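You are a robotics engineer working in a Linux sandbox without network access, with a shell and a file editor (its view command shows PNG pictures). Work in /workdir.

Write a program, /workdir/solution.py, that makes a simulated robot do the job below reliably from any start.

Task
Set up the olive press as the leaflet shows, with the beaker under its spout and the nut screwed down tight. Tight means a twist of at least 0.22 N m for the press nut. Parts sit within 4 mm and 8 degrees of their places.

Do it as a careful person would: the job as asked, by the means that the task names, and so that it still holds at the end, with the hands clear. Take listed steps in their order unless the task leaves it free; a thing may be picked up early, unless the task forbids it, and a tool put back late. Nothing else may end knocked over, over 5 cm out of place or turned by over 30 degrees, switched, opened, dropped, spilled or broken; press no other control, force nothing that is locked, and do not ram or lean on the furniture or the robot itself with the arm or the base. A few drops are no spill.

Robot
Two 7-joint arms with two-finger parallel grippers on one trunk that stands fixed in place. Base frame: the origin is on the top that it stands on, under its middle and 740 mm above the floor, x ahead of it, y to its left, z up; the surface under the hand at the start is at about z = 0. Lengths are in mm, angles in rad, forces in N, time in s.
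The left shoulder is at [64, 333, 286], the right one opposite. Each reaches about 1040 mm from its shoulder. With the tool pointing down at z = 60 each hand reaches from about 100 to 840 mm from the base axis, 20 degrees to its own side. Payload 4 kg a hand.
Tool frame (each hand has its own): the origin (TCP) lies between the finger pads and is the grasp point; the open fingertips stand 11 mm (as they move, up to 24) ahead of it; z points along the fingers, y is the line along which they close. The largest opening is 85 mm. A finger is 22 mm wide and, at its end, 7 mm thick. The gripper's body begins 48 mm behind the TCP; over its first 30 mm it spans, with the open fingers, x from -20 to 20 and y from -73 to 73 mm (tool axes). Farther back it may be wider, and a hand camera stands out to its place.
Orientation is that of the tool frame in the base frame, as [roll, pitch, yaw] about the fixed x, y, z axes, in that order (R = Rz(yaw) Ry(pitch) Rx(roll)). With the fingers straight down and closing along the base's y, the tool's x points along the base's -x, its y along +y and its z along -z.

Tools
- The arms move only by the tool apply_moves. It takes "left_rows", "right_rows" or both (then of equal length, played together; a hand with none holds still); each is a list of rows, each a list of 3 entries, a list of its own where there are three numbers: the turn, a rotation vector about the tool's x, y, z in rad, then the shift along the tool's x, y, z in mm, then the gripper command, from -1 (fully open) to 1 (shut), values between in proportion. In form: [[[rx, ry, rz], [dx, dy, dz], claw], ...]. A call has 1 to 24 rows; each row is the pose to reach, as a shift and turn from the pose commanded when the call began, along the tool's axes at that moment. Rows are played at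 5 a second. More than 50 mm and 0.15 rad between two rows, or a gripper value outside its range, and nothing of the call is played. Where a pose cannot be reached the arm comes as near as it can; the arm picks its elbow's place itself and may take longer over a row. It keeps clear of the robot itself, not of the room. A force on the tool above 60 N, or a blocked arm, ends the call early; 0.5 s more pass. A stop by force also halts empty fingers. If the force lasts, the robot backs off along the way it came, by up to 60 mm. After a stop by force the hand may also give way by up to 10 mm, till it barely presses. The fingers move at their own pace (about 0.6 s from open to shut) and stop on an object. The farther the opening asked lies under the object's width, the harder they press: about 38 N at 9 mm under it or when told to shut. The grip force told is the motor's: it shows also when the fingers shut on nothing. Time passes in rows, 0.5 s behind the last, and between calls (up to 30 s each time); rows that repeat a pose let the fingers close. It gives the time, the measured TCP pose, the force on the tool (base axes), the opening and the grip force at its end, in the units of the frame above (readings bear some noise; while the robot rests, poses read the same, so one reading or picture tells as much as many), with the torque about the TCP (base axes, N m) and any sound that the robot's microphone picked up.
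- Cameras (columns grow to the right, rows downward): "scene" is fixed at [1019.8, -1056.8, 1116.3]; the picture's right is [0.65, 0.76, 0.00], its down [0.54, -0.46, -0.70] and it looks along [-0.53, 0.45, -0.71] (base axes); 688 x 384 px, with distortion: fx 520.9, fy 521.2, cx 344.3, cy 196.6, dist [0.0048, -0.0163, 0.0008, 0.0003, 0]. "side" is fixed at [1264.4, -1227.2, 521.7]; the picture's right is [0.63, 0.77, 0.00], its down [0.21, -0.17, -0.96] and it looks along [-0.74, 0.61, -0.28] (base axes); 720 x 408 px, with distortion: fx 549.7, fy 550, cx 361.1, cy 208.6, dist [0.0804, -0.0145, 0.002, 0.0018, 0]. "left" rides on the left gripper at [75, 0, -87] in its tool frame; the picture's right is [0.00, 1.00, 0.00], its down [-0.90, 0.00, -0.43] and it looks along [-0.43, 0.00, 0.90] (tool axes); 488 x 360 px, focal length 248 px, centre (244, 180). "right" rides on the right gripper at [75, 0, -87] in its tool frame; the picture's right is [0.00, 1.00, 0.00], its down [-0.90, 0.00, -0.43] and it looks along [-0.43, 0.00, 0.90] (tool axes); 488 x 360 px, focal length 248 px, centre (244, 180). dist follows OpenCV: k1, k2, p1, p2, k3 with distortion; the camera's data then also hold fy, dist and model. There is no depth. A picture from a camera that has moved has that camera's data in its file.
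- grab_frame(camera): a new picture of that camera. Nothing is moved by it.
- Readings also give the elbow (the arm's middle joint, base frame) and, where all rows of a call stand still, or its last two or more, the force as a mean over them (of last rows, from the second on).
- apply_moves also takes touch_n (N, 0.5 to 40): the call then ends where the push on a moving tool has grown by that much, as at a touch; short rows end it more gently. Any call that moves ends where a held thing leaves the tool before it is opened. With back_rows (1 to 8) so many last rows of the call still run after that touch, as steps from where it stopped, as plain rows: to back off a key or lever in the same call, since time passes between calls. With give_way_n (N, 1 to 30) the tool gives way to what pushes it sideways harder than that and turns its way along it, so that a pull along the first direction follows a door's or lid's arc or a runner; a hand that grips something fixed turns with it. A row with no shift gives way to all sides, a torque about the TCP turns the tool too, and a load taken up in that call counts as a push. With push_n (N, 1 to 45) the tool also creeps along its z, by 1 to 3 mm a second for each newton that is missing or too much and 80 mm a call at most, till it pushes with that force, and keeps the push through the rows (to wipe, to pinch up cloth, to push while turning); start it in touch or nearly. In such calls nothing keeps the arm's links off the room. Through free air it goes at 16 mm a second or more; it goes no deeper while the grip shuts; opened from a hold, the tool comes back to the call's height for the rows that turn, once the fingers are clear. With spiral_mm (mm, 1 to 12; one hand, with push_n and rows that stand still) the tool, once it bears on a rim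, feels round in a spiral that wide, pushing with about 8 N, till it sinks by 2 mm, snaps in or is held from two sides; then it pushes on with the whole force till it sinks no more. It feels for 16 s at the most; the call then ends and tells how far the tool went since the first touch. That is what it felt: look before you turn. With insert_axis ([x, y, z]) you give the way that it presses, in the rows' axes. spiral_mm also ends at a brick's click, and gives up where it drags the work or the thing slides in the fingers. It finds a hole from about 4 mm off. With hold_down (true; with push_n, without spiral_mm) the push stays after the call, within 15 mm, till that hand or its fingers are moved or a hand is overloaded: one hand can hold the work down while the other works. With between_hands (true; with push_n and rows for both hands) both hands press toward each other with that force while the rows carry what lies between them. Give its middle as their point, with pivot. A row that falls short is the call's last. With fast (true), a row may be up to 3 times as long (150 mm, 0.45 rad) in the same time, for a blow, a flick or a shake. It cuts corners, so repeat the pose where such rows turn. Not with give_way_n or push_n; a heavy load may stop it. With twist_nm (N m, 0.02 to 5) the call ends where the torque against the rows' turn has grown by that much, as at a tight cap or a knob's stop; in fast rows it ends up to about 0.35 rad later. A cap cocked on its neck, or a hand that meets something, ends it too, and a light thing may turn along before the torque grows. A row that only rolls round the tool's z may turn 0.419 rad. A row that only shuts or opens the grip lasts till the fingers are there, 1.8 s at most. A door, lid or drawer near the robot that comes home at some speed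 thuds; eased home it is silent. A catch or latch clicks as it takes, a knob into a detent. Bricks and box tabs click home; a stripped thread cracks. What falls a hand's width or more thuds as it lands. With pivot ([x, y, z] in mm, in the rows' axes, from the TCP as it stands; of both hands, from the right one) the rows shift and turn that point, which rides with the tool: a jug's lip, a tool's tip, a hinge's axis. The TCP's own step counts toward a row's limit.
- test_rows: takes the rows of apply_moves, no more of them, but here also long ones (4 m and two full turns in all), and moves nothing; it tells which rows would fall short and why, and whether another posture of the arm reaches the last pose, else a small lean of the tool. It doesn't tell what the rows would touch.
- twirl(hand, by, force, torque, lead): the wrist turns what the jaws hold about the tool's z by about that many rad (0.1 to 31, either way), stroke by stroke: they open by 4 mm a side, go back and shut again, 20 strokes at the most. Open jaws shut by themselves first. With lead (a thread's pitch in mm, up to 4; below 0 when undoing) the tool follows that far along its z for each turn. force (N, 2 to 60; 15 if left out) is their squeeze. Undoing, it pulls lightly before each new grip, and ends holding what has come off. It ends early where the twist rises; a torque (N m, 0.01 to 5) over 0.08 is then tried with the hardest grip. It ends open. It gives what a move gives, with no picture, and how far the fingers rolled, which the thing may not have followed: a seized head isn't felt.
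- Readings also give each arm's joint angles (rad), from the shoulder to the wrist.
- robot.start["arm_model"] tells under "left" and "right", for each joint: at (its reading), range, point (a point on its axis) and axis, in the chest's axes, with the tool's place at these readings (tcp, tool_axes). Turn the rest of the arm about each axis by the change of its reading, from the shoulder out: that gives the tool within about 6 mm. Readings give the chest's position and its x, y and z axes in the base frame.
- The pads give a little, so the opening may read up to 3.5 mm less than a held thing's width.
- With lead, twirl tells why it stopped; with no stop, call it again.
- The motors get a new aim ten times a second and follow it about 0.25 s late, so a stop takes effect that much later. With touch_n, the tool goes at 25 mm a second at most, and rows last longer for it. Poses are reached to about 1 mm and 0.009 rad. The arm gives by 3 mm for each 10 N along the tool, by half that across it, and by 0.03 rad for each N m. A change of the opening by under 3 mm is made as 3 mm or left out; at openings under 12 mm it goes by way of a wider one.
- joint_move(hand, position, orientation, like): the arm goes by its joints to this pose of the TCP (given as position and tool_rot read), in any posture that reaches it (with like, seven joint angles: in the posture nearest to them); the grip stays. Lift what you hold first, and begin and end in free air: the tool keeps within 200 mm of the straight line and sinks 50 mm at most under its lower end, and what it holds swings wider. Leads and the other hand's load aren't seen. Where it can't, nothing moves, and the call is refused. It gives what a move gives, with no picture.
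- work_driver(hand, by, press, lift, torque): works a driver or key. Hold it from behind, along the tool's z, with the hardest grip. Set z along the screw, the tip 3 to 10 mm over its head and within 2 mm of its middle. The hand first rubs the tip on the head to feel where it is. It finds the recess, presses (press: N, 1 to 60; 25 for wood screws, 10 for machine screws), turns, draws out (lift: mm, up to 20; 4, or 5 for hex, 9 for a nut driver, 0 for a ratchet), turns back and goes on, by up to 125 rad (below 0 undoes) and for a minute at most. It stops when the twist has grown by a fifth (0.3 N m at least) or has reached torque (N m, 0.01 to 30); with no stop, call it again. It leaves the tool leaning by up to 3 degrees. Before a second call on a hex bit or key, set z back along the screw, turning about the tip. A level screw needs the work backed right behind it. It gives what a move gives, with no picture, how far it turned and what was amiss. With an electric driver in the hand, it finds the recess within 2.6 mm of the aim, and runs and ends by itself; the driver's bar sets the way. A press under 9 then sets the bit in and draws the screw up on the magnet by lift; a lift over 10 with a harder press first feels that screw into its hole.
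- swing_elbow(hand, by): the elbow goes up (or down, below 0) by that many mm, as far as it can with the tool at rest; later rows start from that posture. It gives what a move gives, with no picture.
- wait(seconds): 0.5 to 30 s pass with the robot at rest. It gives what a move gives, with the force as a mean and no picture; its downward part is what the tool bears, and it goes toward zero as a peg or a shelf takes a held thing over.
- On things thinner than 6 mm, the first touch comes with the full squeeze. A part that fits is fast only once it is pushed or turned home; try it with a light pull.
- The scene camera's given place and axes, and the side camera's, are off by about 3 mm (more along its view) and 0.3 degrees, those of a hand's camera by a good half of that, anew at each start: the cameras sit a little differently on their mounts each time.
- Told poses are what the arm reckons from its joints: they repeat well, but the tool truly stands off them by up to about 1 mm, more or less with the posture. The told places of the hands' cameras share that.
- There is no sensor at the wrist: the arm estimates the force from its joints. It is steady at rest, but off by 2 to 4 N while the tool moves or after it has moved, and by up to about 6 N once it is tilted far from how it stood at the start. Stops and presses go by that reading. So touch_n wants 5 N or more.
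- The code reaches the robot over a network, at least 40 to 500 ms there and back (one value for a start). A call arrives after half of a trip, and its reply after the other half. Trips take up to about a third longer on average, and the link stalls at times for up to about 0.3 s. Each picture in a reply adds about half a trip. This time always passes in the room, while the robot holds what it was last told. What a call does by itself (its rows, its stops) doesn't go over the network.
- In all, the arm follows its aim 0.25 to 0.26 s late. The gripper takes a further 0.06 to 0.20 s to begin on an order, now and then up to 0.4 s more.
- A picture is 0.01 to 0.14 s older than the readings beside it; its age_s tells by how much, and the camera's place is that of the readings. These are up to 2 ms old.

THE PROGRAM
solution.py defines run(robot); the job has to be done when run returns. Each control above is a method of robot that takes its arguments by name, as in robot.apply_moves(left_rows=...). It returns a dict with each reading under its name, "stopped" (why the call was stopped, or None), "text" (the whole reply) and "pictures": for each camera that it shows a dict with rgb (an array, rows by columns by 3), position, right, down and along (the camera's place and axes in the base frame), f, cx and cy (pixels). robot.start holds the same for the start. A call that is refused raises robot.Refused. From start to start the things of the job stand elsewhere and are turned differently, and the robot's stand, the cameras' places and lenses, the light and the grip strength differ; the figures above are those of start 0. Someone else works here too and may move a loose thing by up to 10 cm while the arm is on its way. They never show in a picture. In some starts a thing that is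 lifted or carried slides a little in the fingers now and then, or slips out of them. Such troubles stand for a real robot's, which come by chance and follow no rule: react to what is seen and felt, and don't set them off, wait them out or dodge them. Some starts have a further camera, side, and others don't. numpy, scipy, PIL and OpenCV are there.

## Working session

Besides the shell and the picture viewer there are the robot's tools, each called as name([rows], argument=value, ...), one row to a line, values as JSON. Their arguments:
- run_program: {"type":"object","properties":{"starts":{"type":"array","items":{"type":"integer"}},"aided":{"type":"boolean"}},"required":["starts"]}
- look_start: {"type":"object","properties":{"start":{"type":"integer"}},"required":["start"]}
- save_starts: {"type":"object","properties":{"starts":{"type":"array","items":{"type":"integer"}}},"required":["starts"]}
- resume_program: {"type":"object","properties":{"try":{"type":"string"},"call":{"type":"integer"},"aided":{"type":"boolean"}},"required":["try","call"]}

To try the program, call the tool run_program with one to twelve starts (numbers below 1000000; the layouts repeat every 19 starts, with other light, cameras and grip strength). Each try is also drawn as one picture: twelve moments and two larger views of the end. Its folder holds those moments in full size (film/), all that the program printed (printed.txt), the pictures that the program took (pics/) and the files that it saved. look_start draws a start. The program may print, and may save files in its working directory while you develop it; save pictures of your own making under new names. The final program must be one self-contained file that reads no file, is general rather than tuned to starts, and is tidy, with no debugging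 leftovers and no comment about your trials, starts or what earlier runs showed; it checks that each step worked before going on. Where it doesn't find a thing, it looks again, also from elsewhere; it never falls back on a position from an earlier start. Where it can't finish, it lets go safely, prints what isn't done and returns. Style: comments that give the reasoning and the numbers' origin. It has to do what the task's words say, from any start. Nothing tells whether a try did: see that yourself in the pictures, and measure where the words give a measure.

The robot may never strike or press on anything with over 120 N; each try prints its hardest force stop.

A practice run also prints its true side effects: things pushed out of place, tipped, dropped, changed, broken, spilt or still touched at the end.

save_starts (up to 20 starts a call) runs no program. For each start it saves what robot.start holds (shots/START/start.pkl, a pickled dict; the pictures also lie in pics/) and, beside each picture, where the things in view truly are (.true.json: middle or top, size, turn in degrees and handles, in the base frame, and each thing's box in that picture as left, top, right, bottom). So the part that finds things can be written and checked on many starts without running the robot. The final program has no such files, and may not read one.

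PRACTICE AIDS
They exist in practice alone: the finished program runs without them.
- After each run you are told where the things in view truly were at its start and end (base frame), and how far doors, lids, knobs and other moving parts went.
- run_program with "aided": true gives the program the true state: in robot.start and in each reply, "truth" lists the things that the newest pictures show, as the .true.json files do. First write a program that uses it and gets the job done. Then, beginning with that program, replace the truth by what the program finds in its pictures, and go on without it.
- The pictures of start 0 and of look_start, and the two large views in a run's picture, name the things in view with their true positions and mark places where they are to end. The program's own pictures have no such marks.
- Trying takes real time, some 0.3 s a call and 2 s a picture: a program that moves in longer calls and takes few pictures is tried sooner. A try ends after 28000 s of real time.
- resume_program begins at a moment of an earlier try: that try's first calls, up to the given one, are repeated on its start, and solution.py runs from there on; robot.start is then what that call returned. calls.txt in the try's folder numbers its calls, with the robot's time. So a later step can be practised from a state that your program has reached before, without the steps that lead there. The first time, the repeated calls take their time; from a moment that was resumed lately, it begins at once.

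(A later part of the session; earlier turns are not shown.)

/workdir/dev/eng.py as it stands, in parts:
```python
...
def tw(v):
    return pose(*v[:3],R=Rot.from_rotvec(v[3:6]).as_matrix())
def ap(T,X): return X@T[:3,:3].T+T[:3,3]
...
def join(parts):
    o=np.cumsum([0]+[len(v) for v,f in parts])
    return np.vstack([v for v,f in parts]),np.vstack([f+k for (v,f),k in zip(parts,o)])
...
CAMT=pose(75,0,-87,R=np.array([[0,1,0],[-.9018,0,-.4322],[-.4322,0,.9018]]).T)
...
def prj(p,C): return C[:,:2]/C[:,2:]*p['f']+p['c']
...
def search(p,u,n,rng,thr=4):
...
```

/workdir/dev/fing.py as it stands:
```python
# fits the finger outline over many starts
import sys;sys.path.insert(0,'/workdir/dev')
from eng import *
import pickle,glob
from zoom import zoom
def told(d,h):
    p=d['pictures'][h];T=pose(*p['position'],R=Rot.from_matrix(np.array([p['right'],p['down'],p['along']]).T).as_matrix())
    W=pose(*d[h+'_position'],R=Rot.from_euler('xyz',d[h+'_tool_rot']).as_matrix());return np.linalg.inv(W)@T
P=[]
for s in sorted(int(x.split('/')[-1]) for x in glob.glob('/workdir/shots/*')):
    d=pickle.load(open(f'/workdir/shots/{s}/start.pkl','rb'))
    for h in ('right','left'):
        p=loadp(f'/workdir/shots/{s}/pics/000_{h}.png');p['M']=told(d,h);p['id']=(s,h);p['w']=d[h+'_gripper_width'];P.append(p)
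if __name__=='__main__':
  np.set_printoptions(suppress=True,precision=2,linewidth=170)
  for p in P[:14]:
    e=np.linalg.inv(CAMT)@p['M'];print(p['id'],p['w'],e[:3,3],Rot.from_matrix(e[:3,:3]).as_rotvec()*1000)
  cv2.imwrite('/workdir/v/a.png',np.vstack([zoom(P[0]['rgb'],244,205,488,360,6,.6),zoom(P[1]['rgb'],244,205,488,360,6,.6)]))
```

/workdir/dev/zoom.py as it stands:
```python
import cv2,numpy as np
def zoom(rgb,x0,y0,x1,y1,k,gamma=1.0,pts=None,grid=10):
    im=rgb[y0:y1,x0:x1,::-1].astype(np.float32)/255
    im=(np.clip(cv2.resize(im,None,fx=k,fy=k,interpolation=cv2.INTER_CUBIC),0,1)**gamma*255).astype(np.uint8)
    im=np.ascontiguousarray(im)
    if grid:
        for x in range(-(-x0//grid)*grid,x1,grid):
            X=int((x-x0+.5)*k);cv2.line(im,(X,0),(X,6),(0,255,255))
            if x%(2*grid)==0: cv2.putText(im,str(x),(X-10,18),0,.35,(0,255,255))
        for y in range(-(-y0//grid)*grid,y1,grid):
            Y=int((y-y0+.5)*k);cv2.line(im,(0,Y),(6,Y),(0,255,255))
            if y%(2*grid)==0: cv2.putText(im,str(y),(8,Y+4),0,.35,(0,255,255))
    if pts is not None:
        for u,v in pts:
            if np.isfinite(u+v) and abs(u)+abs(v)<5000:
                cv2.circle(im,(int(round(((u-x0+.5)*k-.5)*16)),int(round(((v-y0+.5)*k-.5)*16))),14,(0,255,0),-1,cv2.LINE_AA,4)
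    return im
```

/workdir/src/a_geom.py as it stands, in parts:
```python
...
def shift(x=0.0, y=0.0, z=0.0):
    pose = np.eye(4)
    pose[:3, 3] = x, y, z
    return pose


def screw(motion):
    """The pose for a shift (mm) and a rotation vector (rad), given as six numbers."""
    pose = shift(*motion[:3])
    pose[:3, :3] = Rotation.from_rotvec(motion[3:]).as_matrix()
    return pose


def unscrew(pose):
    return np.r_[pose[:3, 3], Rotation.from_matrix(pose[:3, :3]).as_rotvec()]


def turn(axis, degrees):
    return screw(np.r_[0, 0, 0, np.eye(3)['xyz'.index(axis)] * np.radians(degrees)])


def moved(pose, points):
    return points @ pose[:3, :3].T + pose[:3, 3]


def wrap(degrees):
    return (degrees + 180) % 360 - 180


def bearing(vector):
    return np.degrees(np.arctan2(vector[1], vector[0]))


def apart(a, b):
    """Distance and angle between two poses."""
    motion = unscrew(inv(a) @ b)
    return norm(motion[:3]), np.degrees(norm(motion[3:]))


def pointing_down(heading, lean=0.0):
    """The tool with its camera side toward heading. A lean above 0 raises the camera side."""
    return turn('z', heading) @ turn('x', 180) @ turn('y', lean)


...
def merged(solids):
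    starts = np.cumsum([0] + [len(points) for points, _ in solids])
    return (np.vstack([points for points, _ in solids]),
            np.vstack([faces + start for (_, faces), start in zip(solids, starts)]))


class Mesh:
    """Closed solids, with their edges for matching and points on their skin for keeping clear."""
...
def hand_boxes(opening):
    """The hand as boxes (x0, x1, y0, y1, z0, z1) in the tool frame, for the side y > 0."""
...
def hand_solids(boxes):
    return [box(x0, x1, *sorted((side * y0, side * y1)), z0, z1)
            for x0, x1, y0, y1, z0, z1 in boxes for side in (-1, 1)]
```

View /workdir/v/a.png

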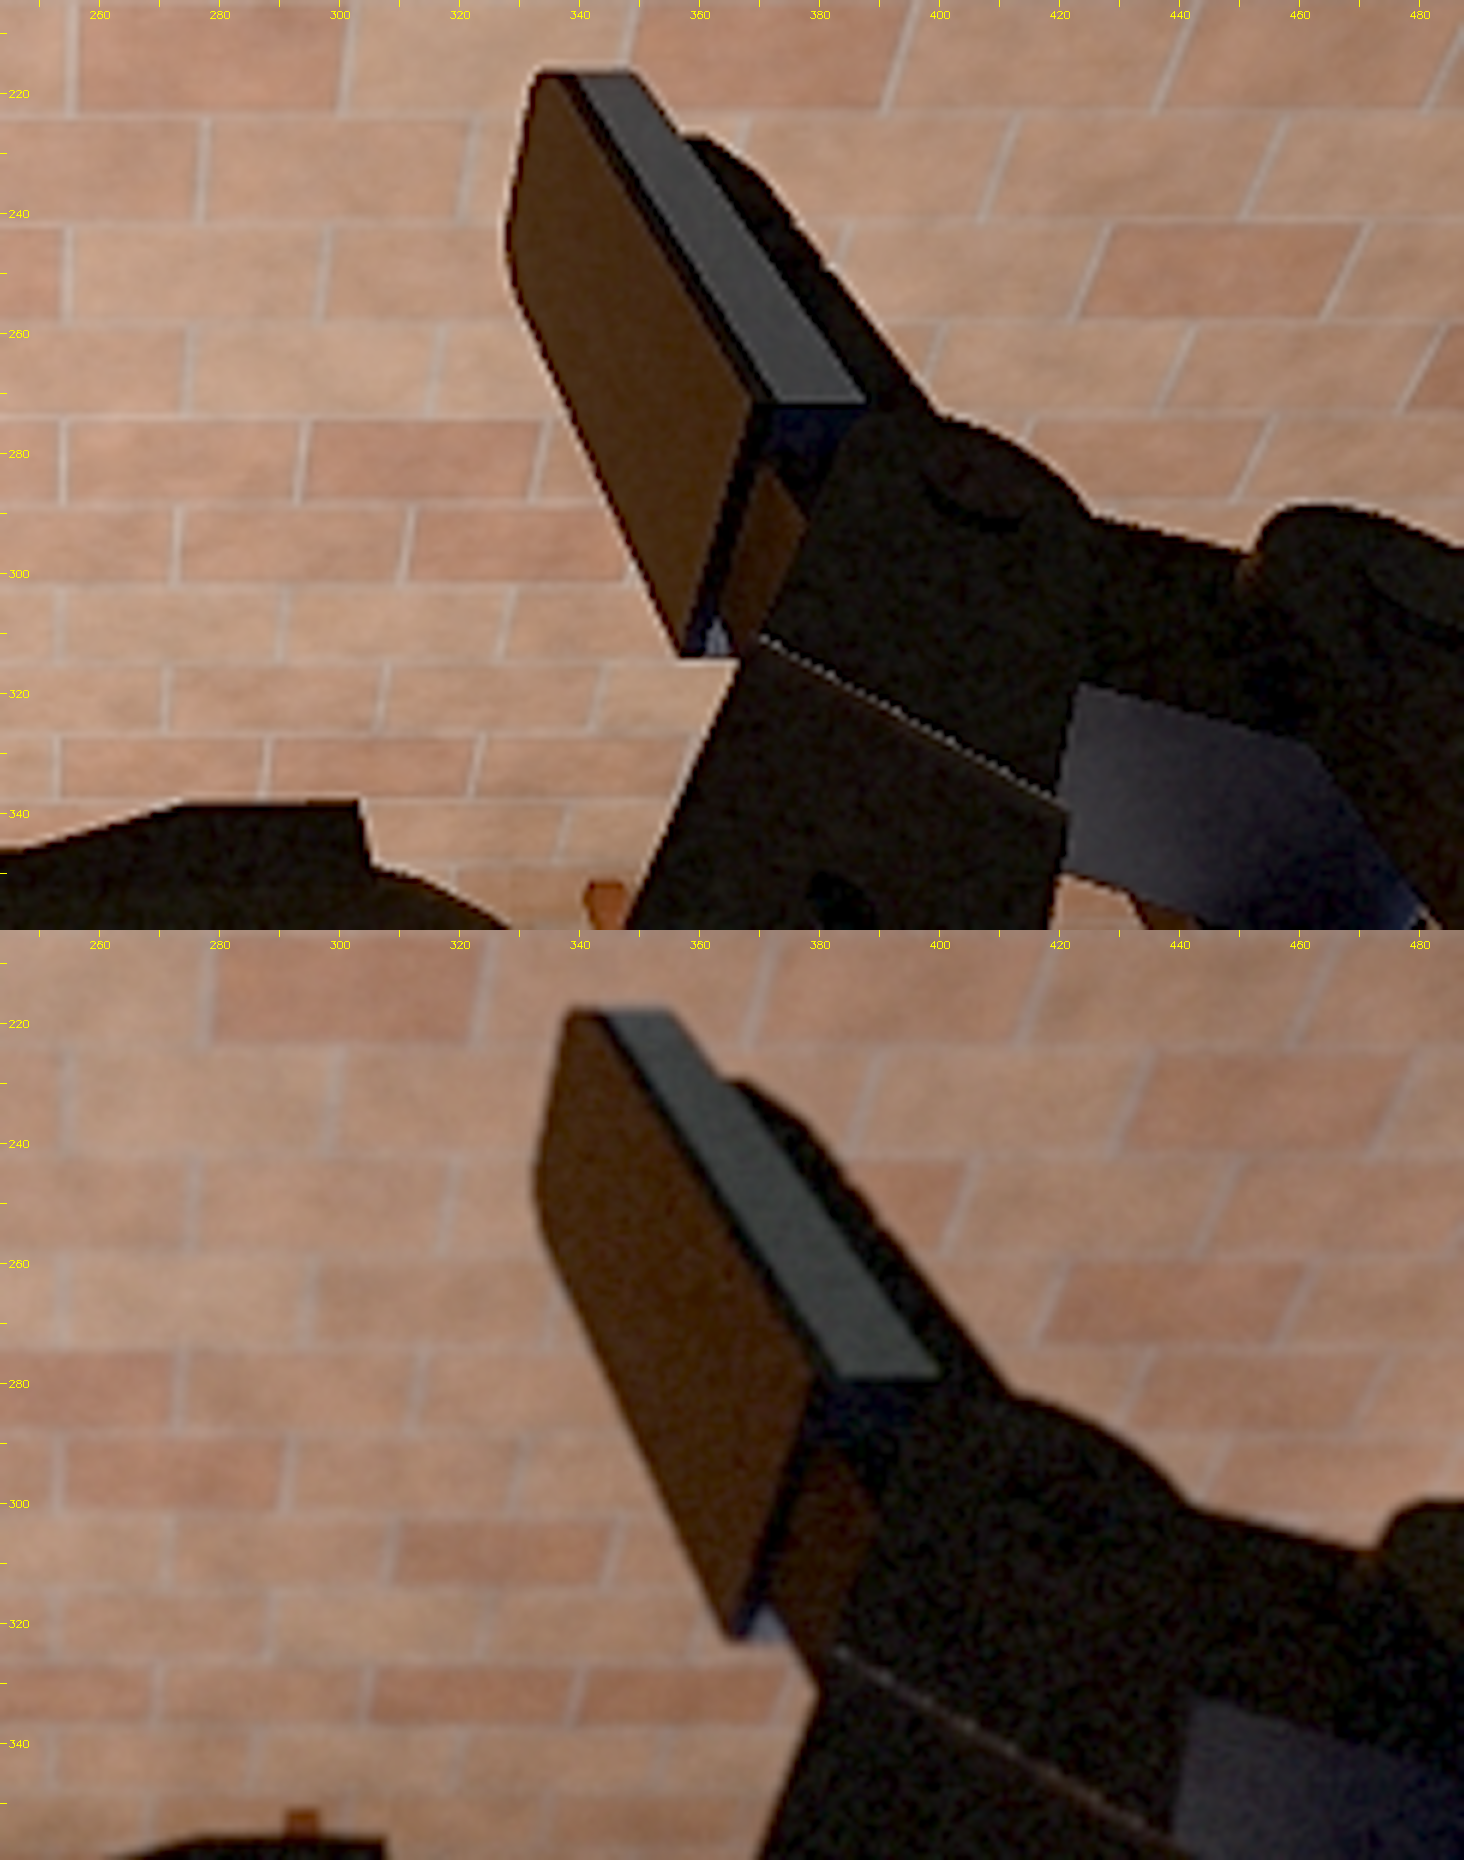

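save_starts(starts=[19,20,21,22,23,24,25,26,27,28,29,30,31,32,33,34,35,36,37,38])

```text
shots/19: start.pkl, pics/000_scene.true.json, pics/000_right.true.json, pics/000_left.true.json, pics/000_side.true.json
shots/20: start.pkl, pics/000_scene.true.json, pics/000_right.true.json, pics/000_left.true.json, pics/000_side.true.json
shots/21: start.pkl, pics/000_scene.true.json, pics/000_right.true.json, pics/000_left.true.json, pics/000_side.true.json
shots/22: start.pkl, pics/000_scene.true.json, pics/000_right.true.json, pics/000_left.true.json, pics/000_side.true.json
shots/23: start.pkl, pics/000_scene.true.json, pics/000_right.true.json, pics/000_left.true.json, pics/000_side.true.json
shots/24: start.pkl, pics/000_scene.true.json, pics/000_right.true.json, pics/000_left.true.json, pics/000_side.true.json
shots/25: start.pkl, pics/000_scene.true.json, pics/000_right.true.json, pics/000_left.true.json, pics/000_side.true.json
shots/26: start.pkl, pics/000_scene.true.json, pics/000_right.true.json, pics/000_left.true.json, pics/000_side.true.json
shots/27: start.pkl, pics/000_scene.true.json, pics/000_right.true.json, pics/000_left.true.json, pics/000_side.true.json
shots/28: start.pkl, pics/000_scene.true.json, pics/000_right.true.json, pics/000_left.true.json, pics/000_side.true.json
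shots/29: start.pkl, pics/000_scene.true.json, pics/000_right.true.json, pics/000_left.true.json, pics/000_side.true.json
shots/30: start.pkl, pics/000_scene.true.json, pics/000_right.true.json, pics/000_left.true.json, pics/000_side.true.json
shots/31: start.pkl, pics/000_scene.true.json, pics/000_right.true.json, pics/000_left.true.json, pics/000_side.true.json
shots/32: start.pkl, pics/000_scene.true.json, pics/000_right.true.json, pics/000_left.true.json, pics/000_side.true.json
shots/33: start.pkl, pics/000_scene.true.json, pics/000_right.true.json, pics/000_left.true.json, pics/000_side.true.json
shots/34: start.pkl, pics/000_scene.true.json, pics/000_right.true.json, pics/000_left.true.json, pics/000_side.true.json
shots/35: start.pkl, pics/000_scene.true.json, pics/000_right.true.json, pics/000_left.true.json, pics/000_side.true.json
shots/36: start.pkl, pics/000_scene.true.json, pics/000_right.true.json, pics/000_left.true.json, pics/000_side.true.json
shots/37: start.pkl, pics/000_scene.true.json, pics/000_right.true.json, pics/000_left.true.json, pics/000_side.true.json
shots/38: start.pkl, pics/000_scene.true.json, pics/000_right.true.json, pics/000_left.true.json, pics/000_side.true.json
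```

```bash
cd /workdir; cat > dev/fing2.py <<'E'
from fing import *
np.set_printoptions(suppress=True,precision=2,linewidth=170)
inv=np.linalg.inv
M0=P[0]['M']@tw([-.3,1.1,-3.9,.0056,0,.005])
def back(u,ax,val):
    d=M0[:3,:3]@np.r_[(np.array(u)-P[0]['c'])/248.5,1];return M0[:3,3]+d*(val-M0[ax,3])/d[ax]
S=[((334,216.3),(348,216.3),0,10.5),((332.3,219),(328,240),1,42.65),((330,256),(355.5,311),1,42.65),((350,217.5),(355.5,225),0,11),((372,237),(397,271),0,7.5),
   ((428,291),(450,296),0,7.5),((364,320),(350,354),0,-19.5),((275,338.3),(301,338.3),0,11),((403,274.3),(412,278),0,19),((416,280.3),(423,287),0,19),((357.5,313.8),(362,313.8),0,-11)]
L0=np.array([[back(a,ax,v),back(b,ax,v)] for a,b,ax,v in S]);print(L0.reshape(-1,6))
t=np.linspace(0,1,8)
def pts(L):
    X=(L[:,None,0]*(1-t)[:,None]+L[:,None,1]*t[:,None]).reshape(-1,3);D=np.repeat(L[:,1]-L[:,0],len(t),0)
    return np.vstack([X,X*[1,-1,1]]),np.vstack([D,D*[1,-1,1]])
def un(p,M,L):
    X,D=pts(L);V=inv(M);u=prj(p,ap(V,X));d=prj(p,ap(V,X+D*.01))-u;n=np.c_[d[:,1],-d[:,0]];return u,n/np.linalg.norm(n,axis=1,keepdims=True)
rng=np.random.default_rng(0);sig=np.array([1,1,2.5,.003,.003,.003])
cam=np.zeros((len(P),6))
for i,p in enumerate(P):
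    p['M']=CAMT@tw([0,0,0,.002,0,0])
    g=cv2.GaussianBlur(p['im'].mean(2),(0,0),1.5);gx=cv2.Sobel(g,5,1,0);gy=cv2.Sobel(g,5,0,1)
    X,D=pts(L0);u,n=un(p,p['M'],L0);best=np.zeros(6)
    for sc in (1.5,1,.5,.25,.12):
        H=best+rng.normal(size=(300,6))*sig*sc;H[0]=best;s=[]
        for h in H:
            q=prj(p,ap(inv(p['M']@tw(h)),X)).round().astype(int).clip(0,[487,359]);s.append(np.sqrt(np.abs(gx[q[:,1],q[:,0]]*n[:,0]+gy[q[:,1],q[:,0]]*n[:,1])).mean()-.01*((h/sig)**2).sum())
        best=H[np.argmax(s)]
    cam[i]=best
L=L0.copy();nl=L.size
for it,rg in enumerate([4,3,2,2,1.5,1.5,1.5]):
    N=nl+cam.size;H=np.zeros((N,N));g=np.zeros(N);allr=[]
    for i,p in enumerate(P):
        M=p['M']@tw(cam[i]);u,n=un(p,M,L);k=(u[:,0]>3)&(u[:,0]<484)&(u[:,1]<356);off,ok,m=search(p,u,n,rg);ok&=k
        J=np.zeros((len(u),nl+6))
        for j in range(nl):
            W=L.copy();W.flat[j]+=1e-3;J[:,j]=((prj(p,ap(inv(M),pts(W)[0]))-u)*n).sum(1)/1e-3
        for j in range(6):
            c=cam[i].copy();c[j]+=1e-5;J[:,nl+j]=((prj(p,ap(inv(p['M']@tw(c)),pts(L)[0]))-u)*n).sum(1)/1e-5
        w=ok/(1+(off/(rg*.3))**2)/.5**2;ix=np.r_[np.arange(nl),nl+6*i+np.arange(6)]
        H[np.ix_(ix,ix)]+=J.T@(J*w[:,None]);g[ix]+=J.T@(w*off);allr.append(np.where(ok,off,np.nan))
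    pri=np.r_[np.full(nl,4.),np.tile(sig,len(P))];x=np.r_[(L-L0).ravel(),cam.ravel()]
    d=np.linalg.solve(H+np.diag(1/pri**2),g-x/pri**2);L+=d[:nl].reshape(L.shape);cam+=d[nl:].reshape(-1,6)
r=np.array(allr).reshape(len(P),2,len(L),-1)
print(L.reshape(-1,6));print('rms per seg',np.sqrt(np.nanmean(r**2,axis=(0,1,3))));print('side mean',np.nanmean(r,axis=(0,3)));print('per pic',np.sqrt(np.nanmean(r**2,axis=(1,2,3))))
k=np.r_[1,1,1,1e3,1e3,1e3];print('std',cam.std(0)*k,'right',cam[::2].mean(0)*k,'left',cam[1::2].mean(0)*k);print(cam[:2]*k)
pickle.dump((L,cam),open('/workdir/dev/fing.pkl','wb'))
E
cd dev; time python3 fing2.py
```

```text
[[ 10.5   42.34   8.42  10.5   48.96   8.37]
 [  7.55  42.65  10.51  -5.78  42.65  11.21]
 [-11.19  42.65   5.52 -10.61  42.65 -25.38]
 [ 11.    49.13   6.62  11.    49.27   0.69]
 [  7.5   55.49  -3.32   7.5   55.43 -22.9 ]
 [  7.5   60.82 -31.71   7.5   66.65 -33.71]
 [-19.5   48.87 -22.83 -19.5   37.97 -35.99]
 [ 11.     7.58 -49.4   11.    14.41 -49.43]
 [ 19.    47.18 -35.5   19.    49.01 -36.92]
 [ 19.    49.64 -37.78  19.    50.12 -40.17]
 [-11.    43.12 -26.28 -11.    44.85 -26.29]]
[[ 12.71  43.37   5.34  11.88  49.72   5.83]
 [  7.4   40.94   7.48  -5.92  41.3    7.89]
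 [ -7.51  41.15   5.59  -6.98  40.68 -25.31]
 [ 12.11  47.6    6.86  13.31  47.17   1.15]
 [  9.65  53.39  -3.28   9.83  53.41 -22.85]
 [ 10.1   59.4  -33.84  11.01  64.68 -36.67]
 [-15.73  50.9  -20.14  -7.11  45.23 -27.55]
 [ 12.7    7.54 -49.56  12.89  14.36 -49.65]
 [ 15.11  49.67 -31.12  15.12  51.57 -32.42]
 [ 16.29  52.   -38.28  16.17  52.96 -40.7 ]
 [ -8.04  42.3  -27.58  -9.18  44.4  -26.86]]
rms per seg [0.42 0.34 0.4  0.42 0.2  0.41 0.76 0.12 0.16 0.65 0.69]
side mean [[-0.07  0.01 -0.01 -0.05 -0.02  0.04  0.13  0.01 -0.03 -0.48 -0.02]
 [ 0.02 -0.06 -0.08  0.07  0.01 -0.04 -0.07  0.02  0.05  0.47 -0.03]]
per pic [0.43 0.53 0.46 0.44 0.44 0.46 0.41 0.45 0.48 0.67 0.31 0.5  0.62 0.4  0.41 0.42 0.57 0.39 0.4  0.53 0.45 0.45 0.4  0.43 0.46 0.41 0.41 0.41 0.45 0.37 0.52 0.46 0.53
 0.48 0.44 0.43 0.36 0.42 0.4  0.44 0.38 0.45 0.58 0.51 0.5  0.44 0.49 0.41 0.43 0.52 0.47 0.51 0.44 0.42 0.42 0.52 0.41 0.42 0.48 0.48 0.41 0.52 0.39 0.44 0.34 0.45
 0.44 0.41 0.48 0.44 0.5  0.43 0.35 0.44 0.53 0.44 0.48 0.47]
std [0.88 0.96 2.19 1.8  1.33 1.82] right [-0.23 -0.14  0.09 -0.09 -0.12  0.22] left [-0.15  0.19  0.06  0.05 -0.01  0.05]
[[-0.4   0.09 -2.16  0.88  1.34  2.45]
 [ 0.11  0.3   4.74 -2.26  0.09 -1.24]]
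real	0m9.394s
user	0m8.536s
sys	0m0.482s
```

```bash
cd /workdir; cat > src/c_arm.py <<'E'
# ------------------------------------------------------------------------------------------- arms

WIDEST = 85.3
CAMERA = np.array([75.0, 0.0, -87.0])                   # in the tool frame
SIGHT = np.array([-0.174, 0.0, 0.985])                  # to the middle of what the fingers leave free
UPPER_ARM, FOREARM, HAND = 421.0, 314.0, 310.0          # between the joints of arm_model
LOWEST = 100.0      # nothing travels lower: the tallest loose part stands 80 mm high
TOUCH = 9.0         # the force estimate wanders by up to 6 N while the arm moves


class Setback(Exception):
    """A step did not go as planned."""


def viewing(point, distance, attitude):
    """The tool pose with that attitude from which the camera has point in free sight."""
    return shift(*(point - moved(attitude, CAMERA + distance * SIGHT))) @ attitude


def between(start, end, part):
    return start @ screw(unscrew(inv(start) @ end) * part)


class Arm:
    def __init__(self, robot, name):
        self.robot, self.name = robot, name
        model = robot.start['arm_model'][name]
        self.shoulder = np.add(robot.start['chest position'], [*model['point'][0][:2], 0])
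        # The two arms are mirror images, so their last joints count in opposite senses.
        self.sense = -np.sign(np.dot(model['axis'][6], model['tool_axes'][2]))
        self.offset = np.eye(4)     # brings this arm's readings in line with the other's
        self.claw = -1.0
        self.read(robot.start)

    def read(self, reply):
        told = shift(*reply[self.name + '_position'])
        told[:3, :3] = Rotation.from_euler('xyz', reply[self.name + '_tool_rot']).as_matrix()
        self.pose = self.offset @ told
        self.opening = reply[self.name + '_gripper_width']
        self.force = np.array(reply[self.name + '_wrist_force'])
        self.moment = np.array(reply[self.name + '_moment'])
        self.joints = np.array(reply[self.name + '_joint angles'])
        self.stopped = reply.get('stopped')

    def posture(self, pose):
        """With the elbow up: the span from shoulder to wrist, the wrist's bend and its roll."""
        reach = moved(pose, np.array([0, 0, -HAND])) - self.shoulder
        span = norm(reach)
        ahead = reach / span
        up = np.array([0, 0, 1]) - ahead * ahead[2]
        cos = np.clip((span ** 2 + FOREARM ** 2 - UPPER_ARM ** 2) / (2 * span * FOREARM), -1, 1)
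        forearm = (cos * ahead - np.sqrt(1 - cos ** 2) * up / norm(up)) @ pose[:3, :3]
        return span, np.degrees(np.arccos(np.clip(forearm[2], -1, 1))), bearing(forearm)

    def ease(self, pose):
        """How far the pose is from the joints' ends and from a straight wrist, in about degrees."""
        span, bend, roll = self.posture(pose)
        return min((span - 250) / 3, (722 - span) / 3, bend - 12, 114 - bend, 168 - abs(roll))

    def rows(self, poses):
        rows, last = [], np.zeros(3)
        for pose in poses:
            motion = unscrew(inv(self.pose) @ pose)
            short_way = motion[3:]
            long_way = short_way * (1 - 2 * np.pi / max(norm(short_way), 1e-9))
            last = min(short_way, long_way, key=lambda way: norm(way - last))
            rows.append([last.tolist(), motion[:3].tolist(), self.claw])
        return {self.name + '_rows': rows}

    def can_follow(self, poses):
        """Asks the robot, which also knows where it would meet itself. It takes 24 rows."""
        picks = np.unique(np.linspace(0, len(poses) - 1, 24).round().astype(int))
        try:
            return 'fall short' not in self.robot.test_rows(**self.rows([poses[i] for i in picks]))['text']
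        except self.robot.Refused:
            return False

    def move(self, poses, pace=45.0, **guard):
        """Goes through the poses at pace mm a row. Tells whether it got there without a stop."""
        steps = []
        for start, end in zip([self.pose] + poses, poses):
            distance, angle = apart(start, end)
            count = int(max(distance / pace, angle / min(8, pace / 4))) + 1
            steps += [between(start, end, (i + 1) / count) for i in range(count)]
        for first in range(0, len(steps), 24):
            self.read(self.robot.apply_moves(**self.rows(steps[first:first + 24]), **guard))
            if self.stopped:
                return False
        return True

    def go(self, poses, pace=45.0, **guard):
        """A move that has to arrive."""
        if not self.move(poses, pace, **guard) or apart(self.pose, poses[-1])[0] > 10:
            raise Setback(f'the {self.name} arm did not arrive ({self.stopped})')

    def grip(self, opening):
        self.claw = float(np.clip(1 - 2 * opening / WIDEST, -1, 1))
        self.read(self.robot.apply_moves(**self.rows([self.pose])))

    def route(self, start, end, body, obstacles):
        """Poses from start straight up, round the arm's own base and straight down to end.

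        body holds points of the hand and its load in the tool frame. They pass over the obstacles
        by 20 mm, and no higher than needed, so that a part that slips has not far to fall.
        """
        a, b = start[:3, 3] - self.shoulder, end[:3, 3] - self.shoulder
        swing = wrap(bearing(b) - bearing(a))
        # The last joint cannot go all the way round: turn the way that keeps it within its range.
        roll = self.posture(start)[2]
        if start is self.pose:
            told = self.sense * np.degrees(self.joints[6])
            roll = told + wrap(roll - told)
        expected = swing + self.posture(end)[2] - roll
        spin = expected + wrap(bearing(end[:, 1]) - bearing(start[:, 1]) - expected)
        tilt = unscrew(inv(turn('z', spin) @ start) @ end) * [0, 0, 0, 1, 1, 1]
        parts = np.linspace(0, 1, int(max(norm(b - a) / 40, abs(spin) / 8)) + 2)
        tall = obstacles[obstacles[:, 2] > LOWEST - 20]

        def arc(bulge):
            poses, lifts = [], []
            for part in parts:
                radius = np.interp(part, [0, 1], [norm(a[:2]), norm(b[:2])]) + bulge * np.sin(np.pi * part)
                pose = turn('z', spin * part) @ start @ screw(tilt * part)
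                pose[:3, 3] = self.shoulder + moved(turn('z', bearing(a) + swing * part),
                                                    np.array([radius, 0, a[2] + (b[2] - a[2]) * part]))
                points = moved(pose, body)
                under = np.where(cdist(points[:, :2], tall[:, :2]) < 25, tall[:, 2] + 20, 0)
                lifts.append(max(0, (under.max(1, initial=LOWEST) - points[:, 2]).max()))
                poses.append(pose)
            heights = np.array([pose[2, 3] for pose in poses]) + lifts
            # One rise and one descent, each a pose early, as the arm cuts corners.
            heights = np.minimum(np.maximum.accumulate(heights), np.maximum.accumulate(heights[::-1])[::-1])
            heights = np.max([heights, np.r_[heights[1:], 0], np.r_[0, heights[:-1]]], axis=0)
            return [shift(z=z - pose[2, 3]) @ pose for pose, z in zip(poses, heights)]

        # A leaning hand that turns near the base or at full stretch needs a wider or closer arc.
        arcs = [arc(0)]
        if min(map(self.ease, arcs[0][1:-1]), default=0) < 0:
            arcs += [arc(bulge) for bulge in (70, 140, -70, -140)]
        return max(arcs, key=lambda poses: min(map(self.ease, poses[1:-1]), default=0)) + [end]


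E
cat > mk.py <<'E'
import sys,glob
parts=sorted(glob.glob('/workdir/src/[a-z]_*.py'))
s=''.join(open(p).read() for p in parts)
for e in sys.argv[1:]: s+='\n\n'+open(e).read()
open('/workdir/solution.py','w').write(s.rstrip()+'\n')
E
cat > dev/x_collect.py <<'E'
import pickle
def run(robot):
    np.set_printoptions(suppress=True,precision=2,linewidth=160)
    R,L=Arm(robot,'right'),Arm(robot,'left');out=[]
    body=merged(hand_solids(hand_boxes(WIDEST)))[0];none=np.zeros((0,3))
    def look(arm,pt,dist,rel,lean=0,tag=''):
        pt=np.array(pt,float);az=bearing(pt-arm.shoulder)
        goal=viewing(pt,dist,pointing_down(az+rel,lean));path=arm.route(arm.pose,goal,body,none)
        ok=arm.can_follow(path)
        if not ok: print(tag,'cannot',arm.posture(goal),robot.test_rows(**arm.rows([path[i] for i in np.linspace(0,len(path)-1,24).astype(int)]))['text'][:300]);return
        arm.move(path);p=robot.grab_frame(camera=arm.name)['pictures'][arm.name]
        T=shift(*p['position']);T[:3,:3]=Rotation.from_matrix(np.array([p['right'],p['down'],p['along']]).T).as_matrix()
        m=inv(arm.pose)@T
        print(tag,arm.stopped,np.array(apart(arm.pose,goal)),np.array(arm.posture(goal)).round(),np.degrees(arm.joints).round(),m[:3,3],Rotation.from_matrix(m[:3,:3]).as_rotvec()*1000)
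        out.append(dict(tag=tag,arm=arm.name,shot=p,tool=arm.pose,opening=arm.opening))
    look(L,(280,120,0),400,0,tag='s')
    look(R,(180,-680,0),400,0,tag='s');look(R,(380,-680,0),400,0,tag='s');look(R,(350,-420,0),400,0,tag='s')
    for rel in (-120,0,120): look(R,(270,-310,76),330,rel,tag='p')
    look(R,(330,-700,0),400,0,tag='s')
    look(L,(380,-80,0),400,0,tag='s');look(L,(180,-80,0),400,0,tag='s')
    look(L,(260,-300,76),330,130,-15,tag='p');look(L,(260,-300,76),330,0,25,tag='p');look(L,(260,-300,76),330,-130,-15,tag='p')
    pickle.dump((robot.start,out),open('col.pkl','wb'))
E
python3 mk.py dev/x_collect.py; python3 -c "
import solution as s,time
for f in (s.press_solids,s.mat_solids,s.basket_solids,s.staple_solids,s.rest_solids,s.plate_solids,s.nut_solids):
    t=time.time();m=s.Mesh(f());print(f.__name__,len(m.faces),len(m.skin),round(time.time()-t,3))
"
```

```text
press_solids 1344 11092 0.004
mat_solids 1152 920 0.001
basket_solids 400 4300 0.002
staple_solids 208 318 0.001
rest_solids 528 1714 0.001
plate_solids 140 1241 0.001
nut_solids 688 565 0.001
```

run_program(starts=[0])

```text
start 0: the program ran to its end; ended at 61 s after 41 calls; force stops 0; side effects: none; picture: runs/006_start0/film.png
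truly, at the start (base frame, mm): oil beaker middle [157.0, -734.0, 23.0], turned 96.0 degrees; filled press mat middle [412.0, -502.0, 12.0], turned 94.0 degrees; filled press mat middle [419.0, -711.0, 12.0], turned 91.0 degrees; basket half middle [174.0, -526.0, 40.0], turned 78.0 degrees; basket staple middle [299.0, -530.0, 37.0], turned 88.0 degrees; half plate middle [450.0, -103.0, 16.0], turned 102.0 degrees; basket half middle [139.0, -81.0, 40.0], turned 78.0 degrees; basket staple middle [301.0, -474.0, 37.0], turned 88.0 degrees; half plate middle [463.0, 68.0, 16.0], turned 90.0 degrees; press block middle [261.0, -149.0, 12.0], turned 90.0 degrees; press block middle [293.0, -98.0, 12.0], turned 101.0 degrees; press block middle [259.0, -23.0, 12.0], turned 72.0 degrees; press block middle [320.0, 36.0, 12.0], turned 90.0 degrees; thrust disc middle [283.0, -729.0, 9.0], turned 103.0 degrees; press nut middle [291.0, 111.0, 11.0], turned -150.0 degrees; staple rest middle [300.0, -502.0, 20.0], turned 88.0 degrees
truly, at the end (base frame, mm): oil beaker middle [157.0, -734.0, 23.0], turned 96.0 degrees; filled press mat middle [412.0, -502.0, 12.0], turned 94.0 degrees; filled press mat middle [419.0, -711.0, 12.0], turned 91.0 degrees; basket half middle [174.0, -526.0, 40.0], turned 78.0 degrees; basket staple middle [299.0, -530.0, 37.0], turned 88.0 degrees; half plate middle [450.0, -103.0, 16.0], turned 102.0 degrees; basket half middle [139.0, -81.0, 40.0], turned 78.0 degrees; basket staple middle [301.0, -474.0, 37.0], turned 88.0 degrees; half plate middle [463.0, 68.0, 16.0], turned 90.0 degrees; press block middle [261.0, -149.0, 12.0], turned 90.0 degrees; press block middle [293.0, -98.0, 12.0], turned 101.0 degrees; press block middle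 [259.0, -23.0, 12.0], turned 72.0 degrees; press block middle [320.0, 36.0, 12.0], turned 90.0 degrees; thrust disc middle [283.0, -729.0, 9.0], turned 103.0 degrees; press nut middle [291.0, 111.0, 11.0], turned -150.0 degrees; staple rest middle [300.0, -502.0, 20.0], turned 88.0 degrees
s None [0.69 0.29] [446.  73.  -0.] [ 57.  -1.  14. 107.   0.  74.   0.] [ 75.1    0.06 -88.28] [-347.83 -349.2  1541.32]
s None [0.5  0.24] [493.  74.  -0.] [-58.   8.  16.  98.  -2.  75.   3.] [ 75.06   0.85 -86.83] [-349.7  -348.34 1541.41]
s None [0.77 0.49] [574.  79.  -0.] [-43.  22.   7.  79.  -3.  79.   3.] [ 74.63   1.13 -86.72] [-346.99 -350.4  1541.36]
s None [0.57 0.2 ] [446.  73.  -0.] [-23.  -0.  -6. 107.  -0.  74.   0.] [ 74.8    1.24 -86.23] [-348.22 -351.28 1543.15]
p None [0.43 0.45] [ 404.   76. -124.] [ -25.  -13.  -26.  115.   -6.   77. -114.] [ 75.85   0.55 -86.75] [-349.61 -348.88 1539.56]
p None [0.68 0.41] [390.  78.  -0.] [ -1. -16.  -4. 118.  -1.  78.   3.] [ 74.21   0.37 -86.8 ] [-348.1  -347.33 1542.38]
p None [0.42 0.16] [404.  76. 124.] [ 22. -13.  16. 116.   4.  76. 118.] [ 75.67  -0.85 -86.25] [-350.16 -349.18 1541.02]
s None [0.71 0.13] [561.  78.  -0.] [-20.  25.  52.  83. -20.  81.  19.] [ 74.75   0.93 -86.45] [-348.66 -350.2  1540.9 ]
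s None [1.47 0.11] [612.  83.  -0.] [60. 29. 14. 68. -7. 84.  5.] [ 75.06  -0.09 -88.3 ] [-347.44 -347.44 1540.68]
s None [1.47 0.43] [536.  77.   0.] [78. 16.  6. 88. -1. 76.  2.] [ 75.25  -0.55 -87.92] [-349.77 -349.04 1539.03]
p None [0.89 0.34] [672.  83. 120.] [  75.   42.   31.   49.  -34.   88. -110.] [ 74.85  -0.   -88.  ] [-349.48 -346.84 1542.85]
p None [0.43 0.22] [499.  42.  -0.] [78. 17.  8. 96. -5. 42.  4.] [ 75.33  -0.06 -88.51] [-347.46 -347.84 1541.79]
p None [1.97 0.2 ] [ 672.   83. -120.] [ 77.  41. -12.  48.  21.  85. 116.] [ 75.15  -0.12 -87.86] [-349.85 -348.41 1540.17]
```

```bash
cd /workdir; python3 - <<'E'
s=open('dev/x_collect.py').read()
s=s.replace("arm.move(path);p=","arm.move(path);p0=arm.pose;arm.read(robot.wait(seconds=.5));dd.append(apart(p0,arm.pose)[0]);p=")
s=s.replace("out=[]","out=[];dd=[]")
i=s.index("        print(tag,arm.stopped");j=s.index("        out.append")
s=s[:i]+"        if arm.stopped or apart(arm.pose,goal)[0]>3: print(tag,arm.stopped,apart(arm.pose,goal))\n"+s[j:]
s+="    print(round(max(dd),2))\n"
open('dev/x_collect.py','w').write(s)
E
python3 mk.py dev/x_collect.py
```

```text
(no output)
```

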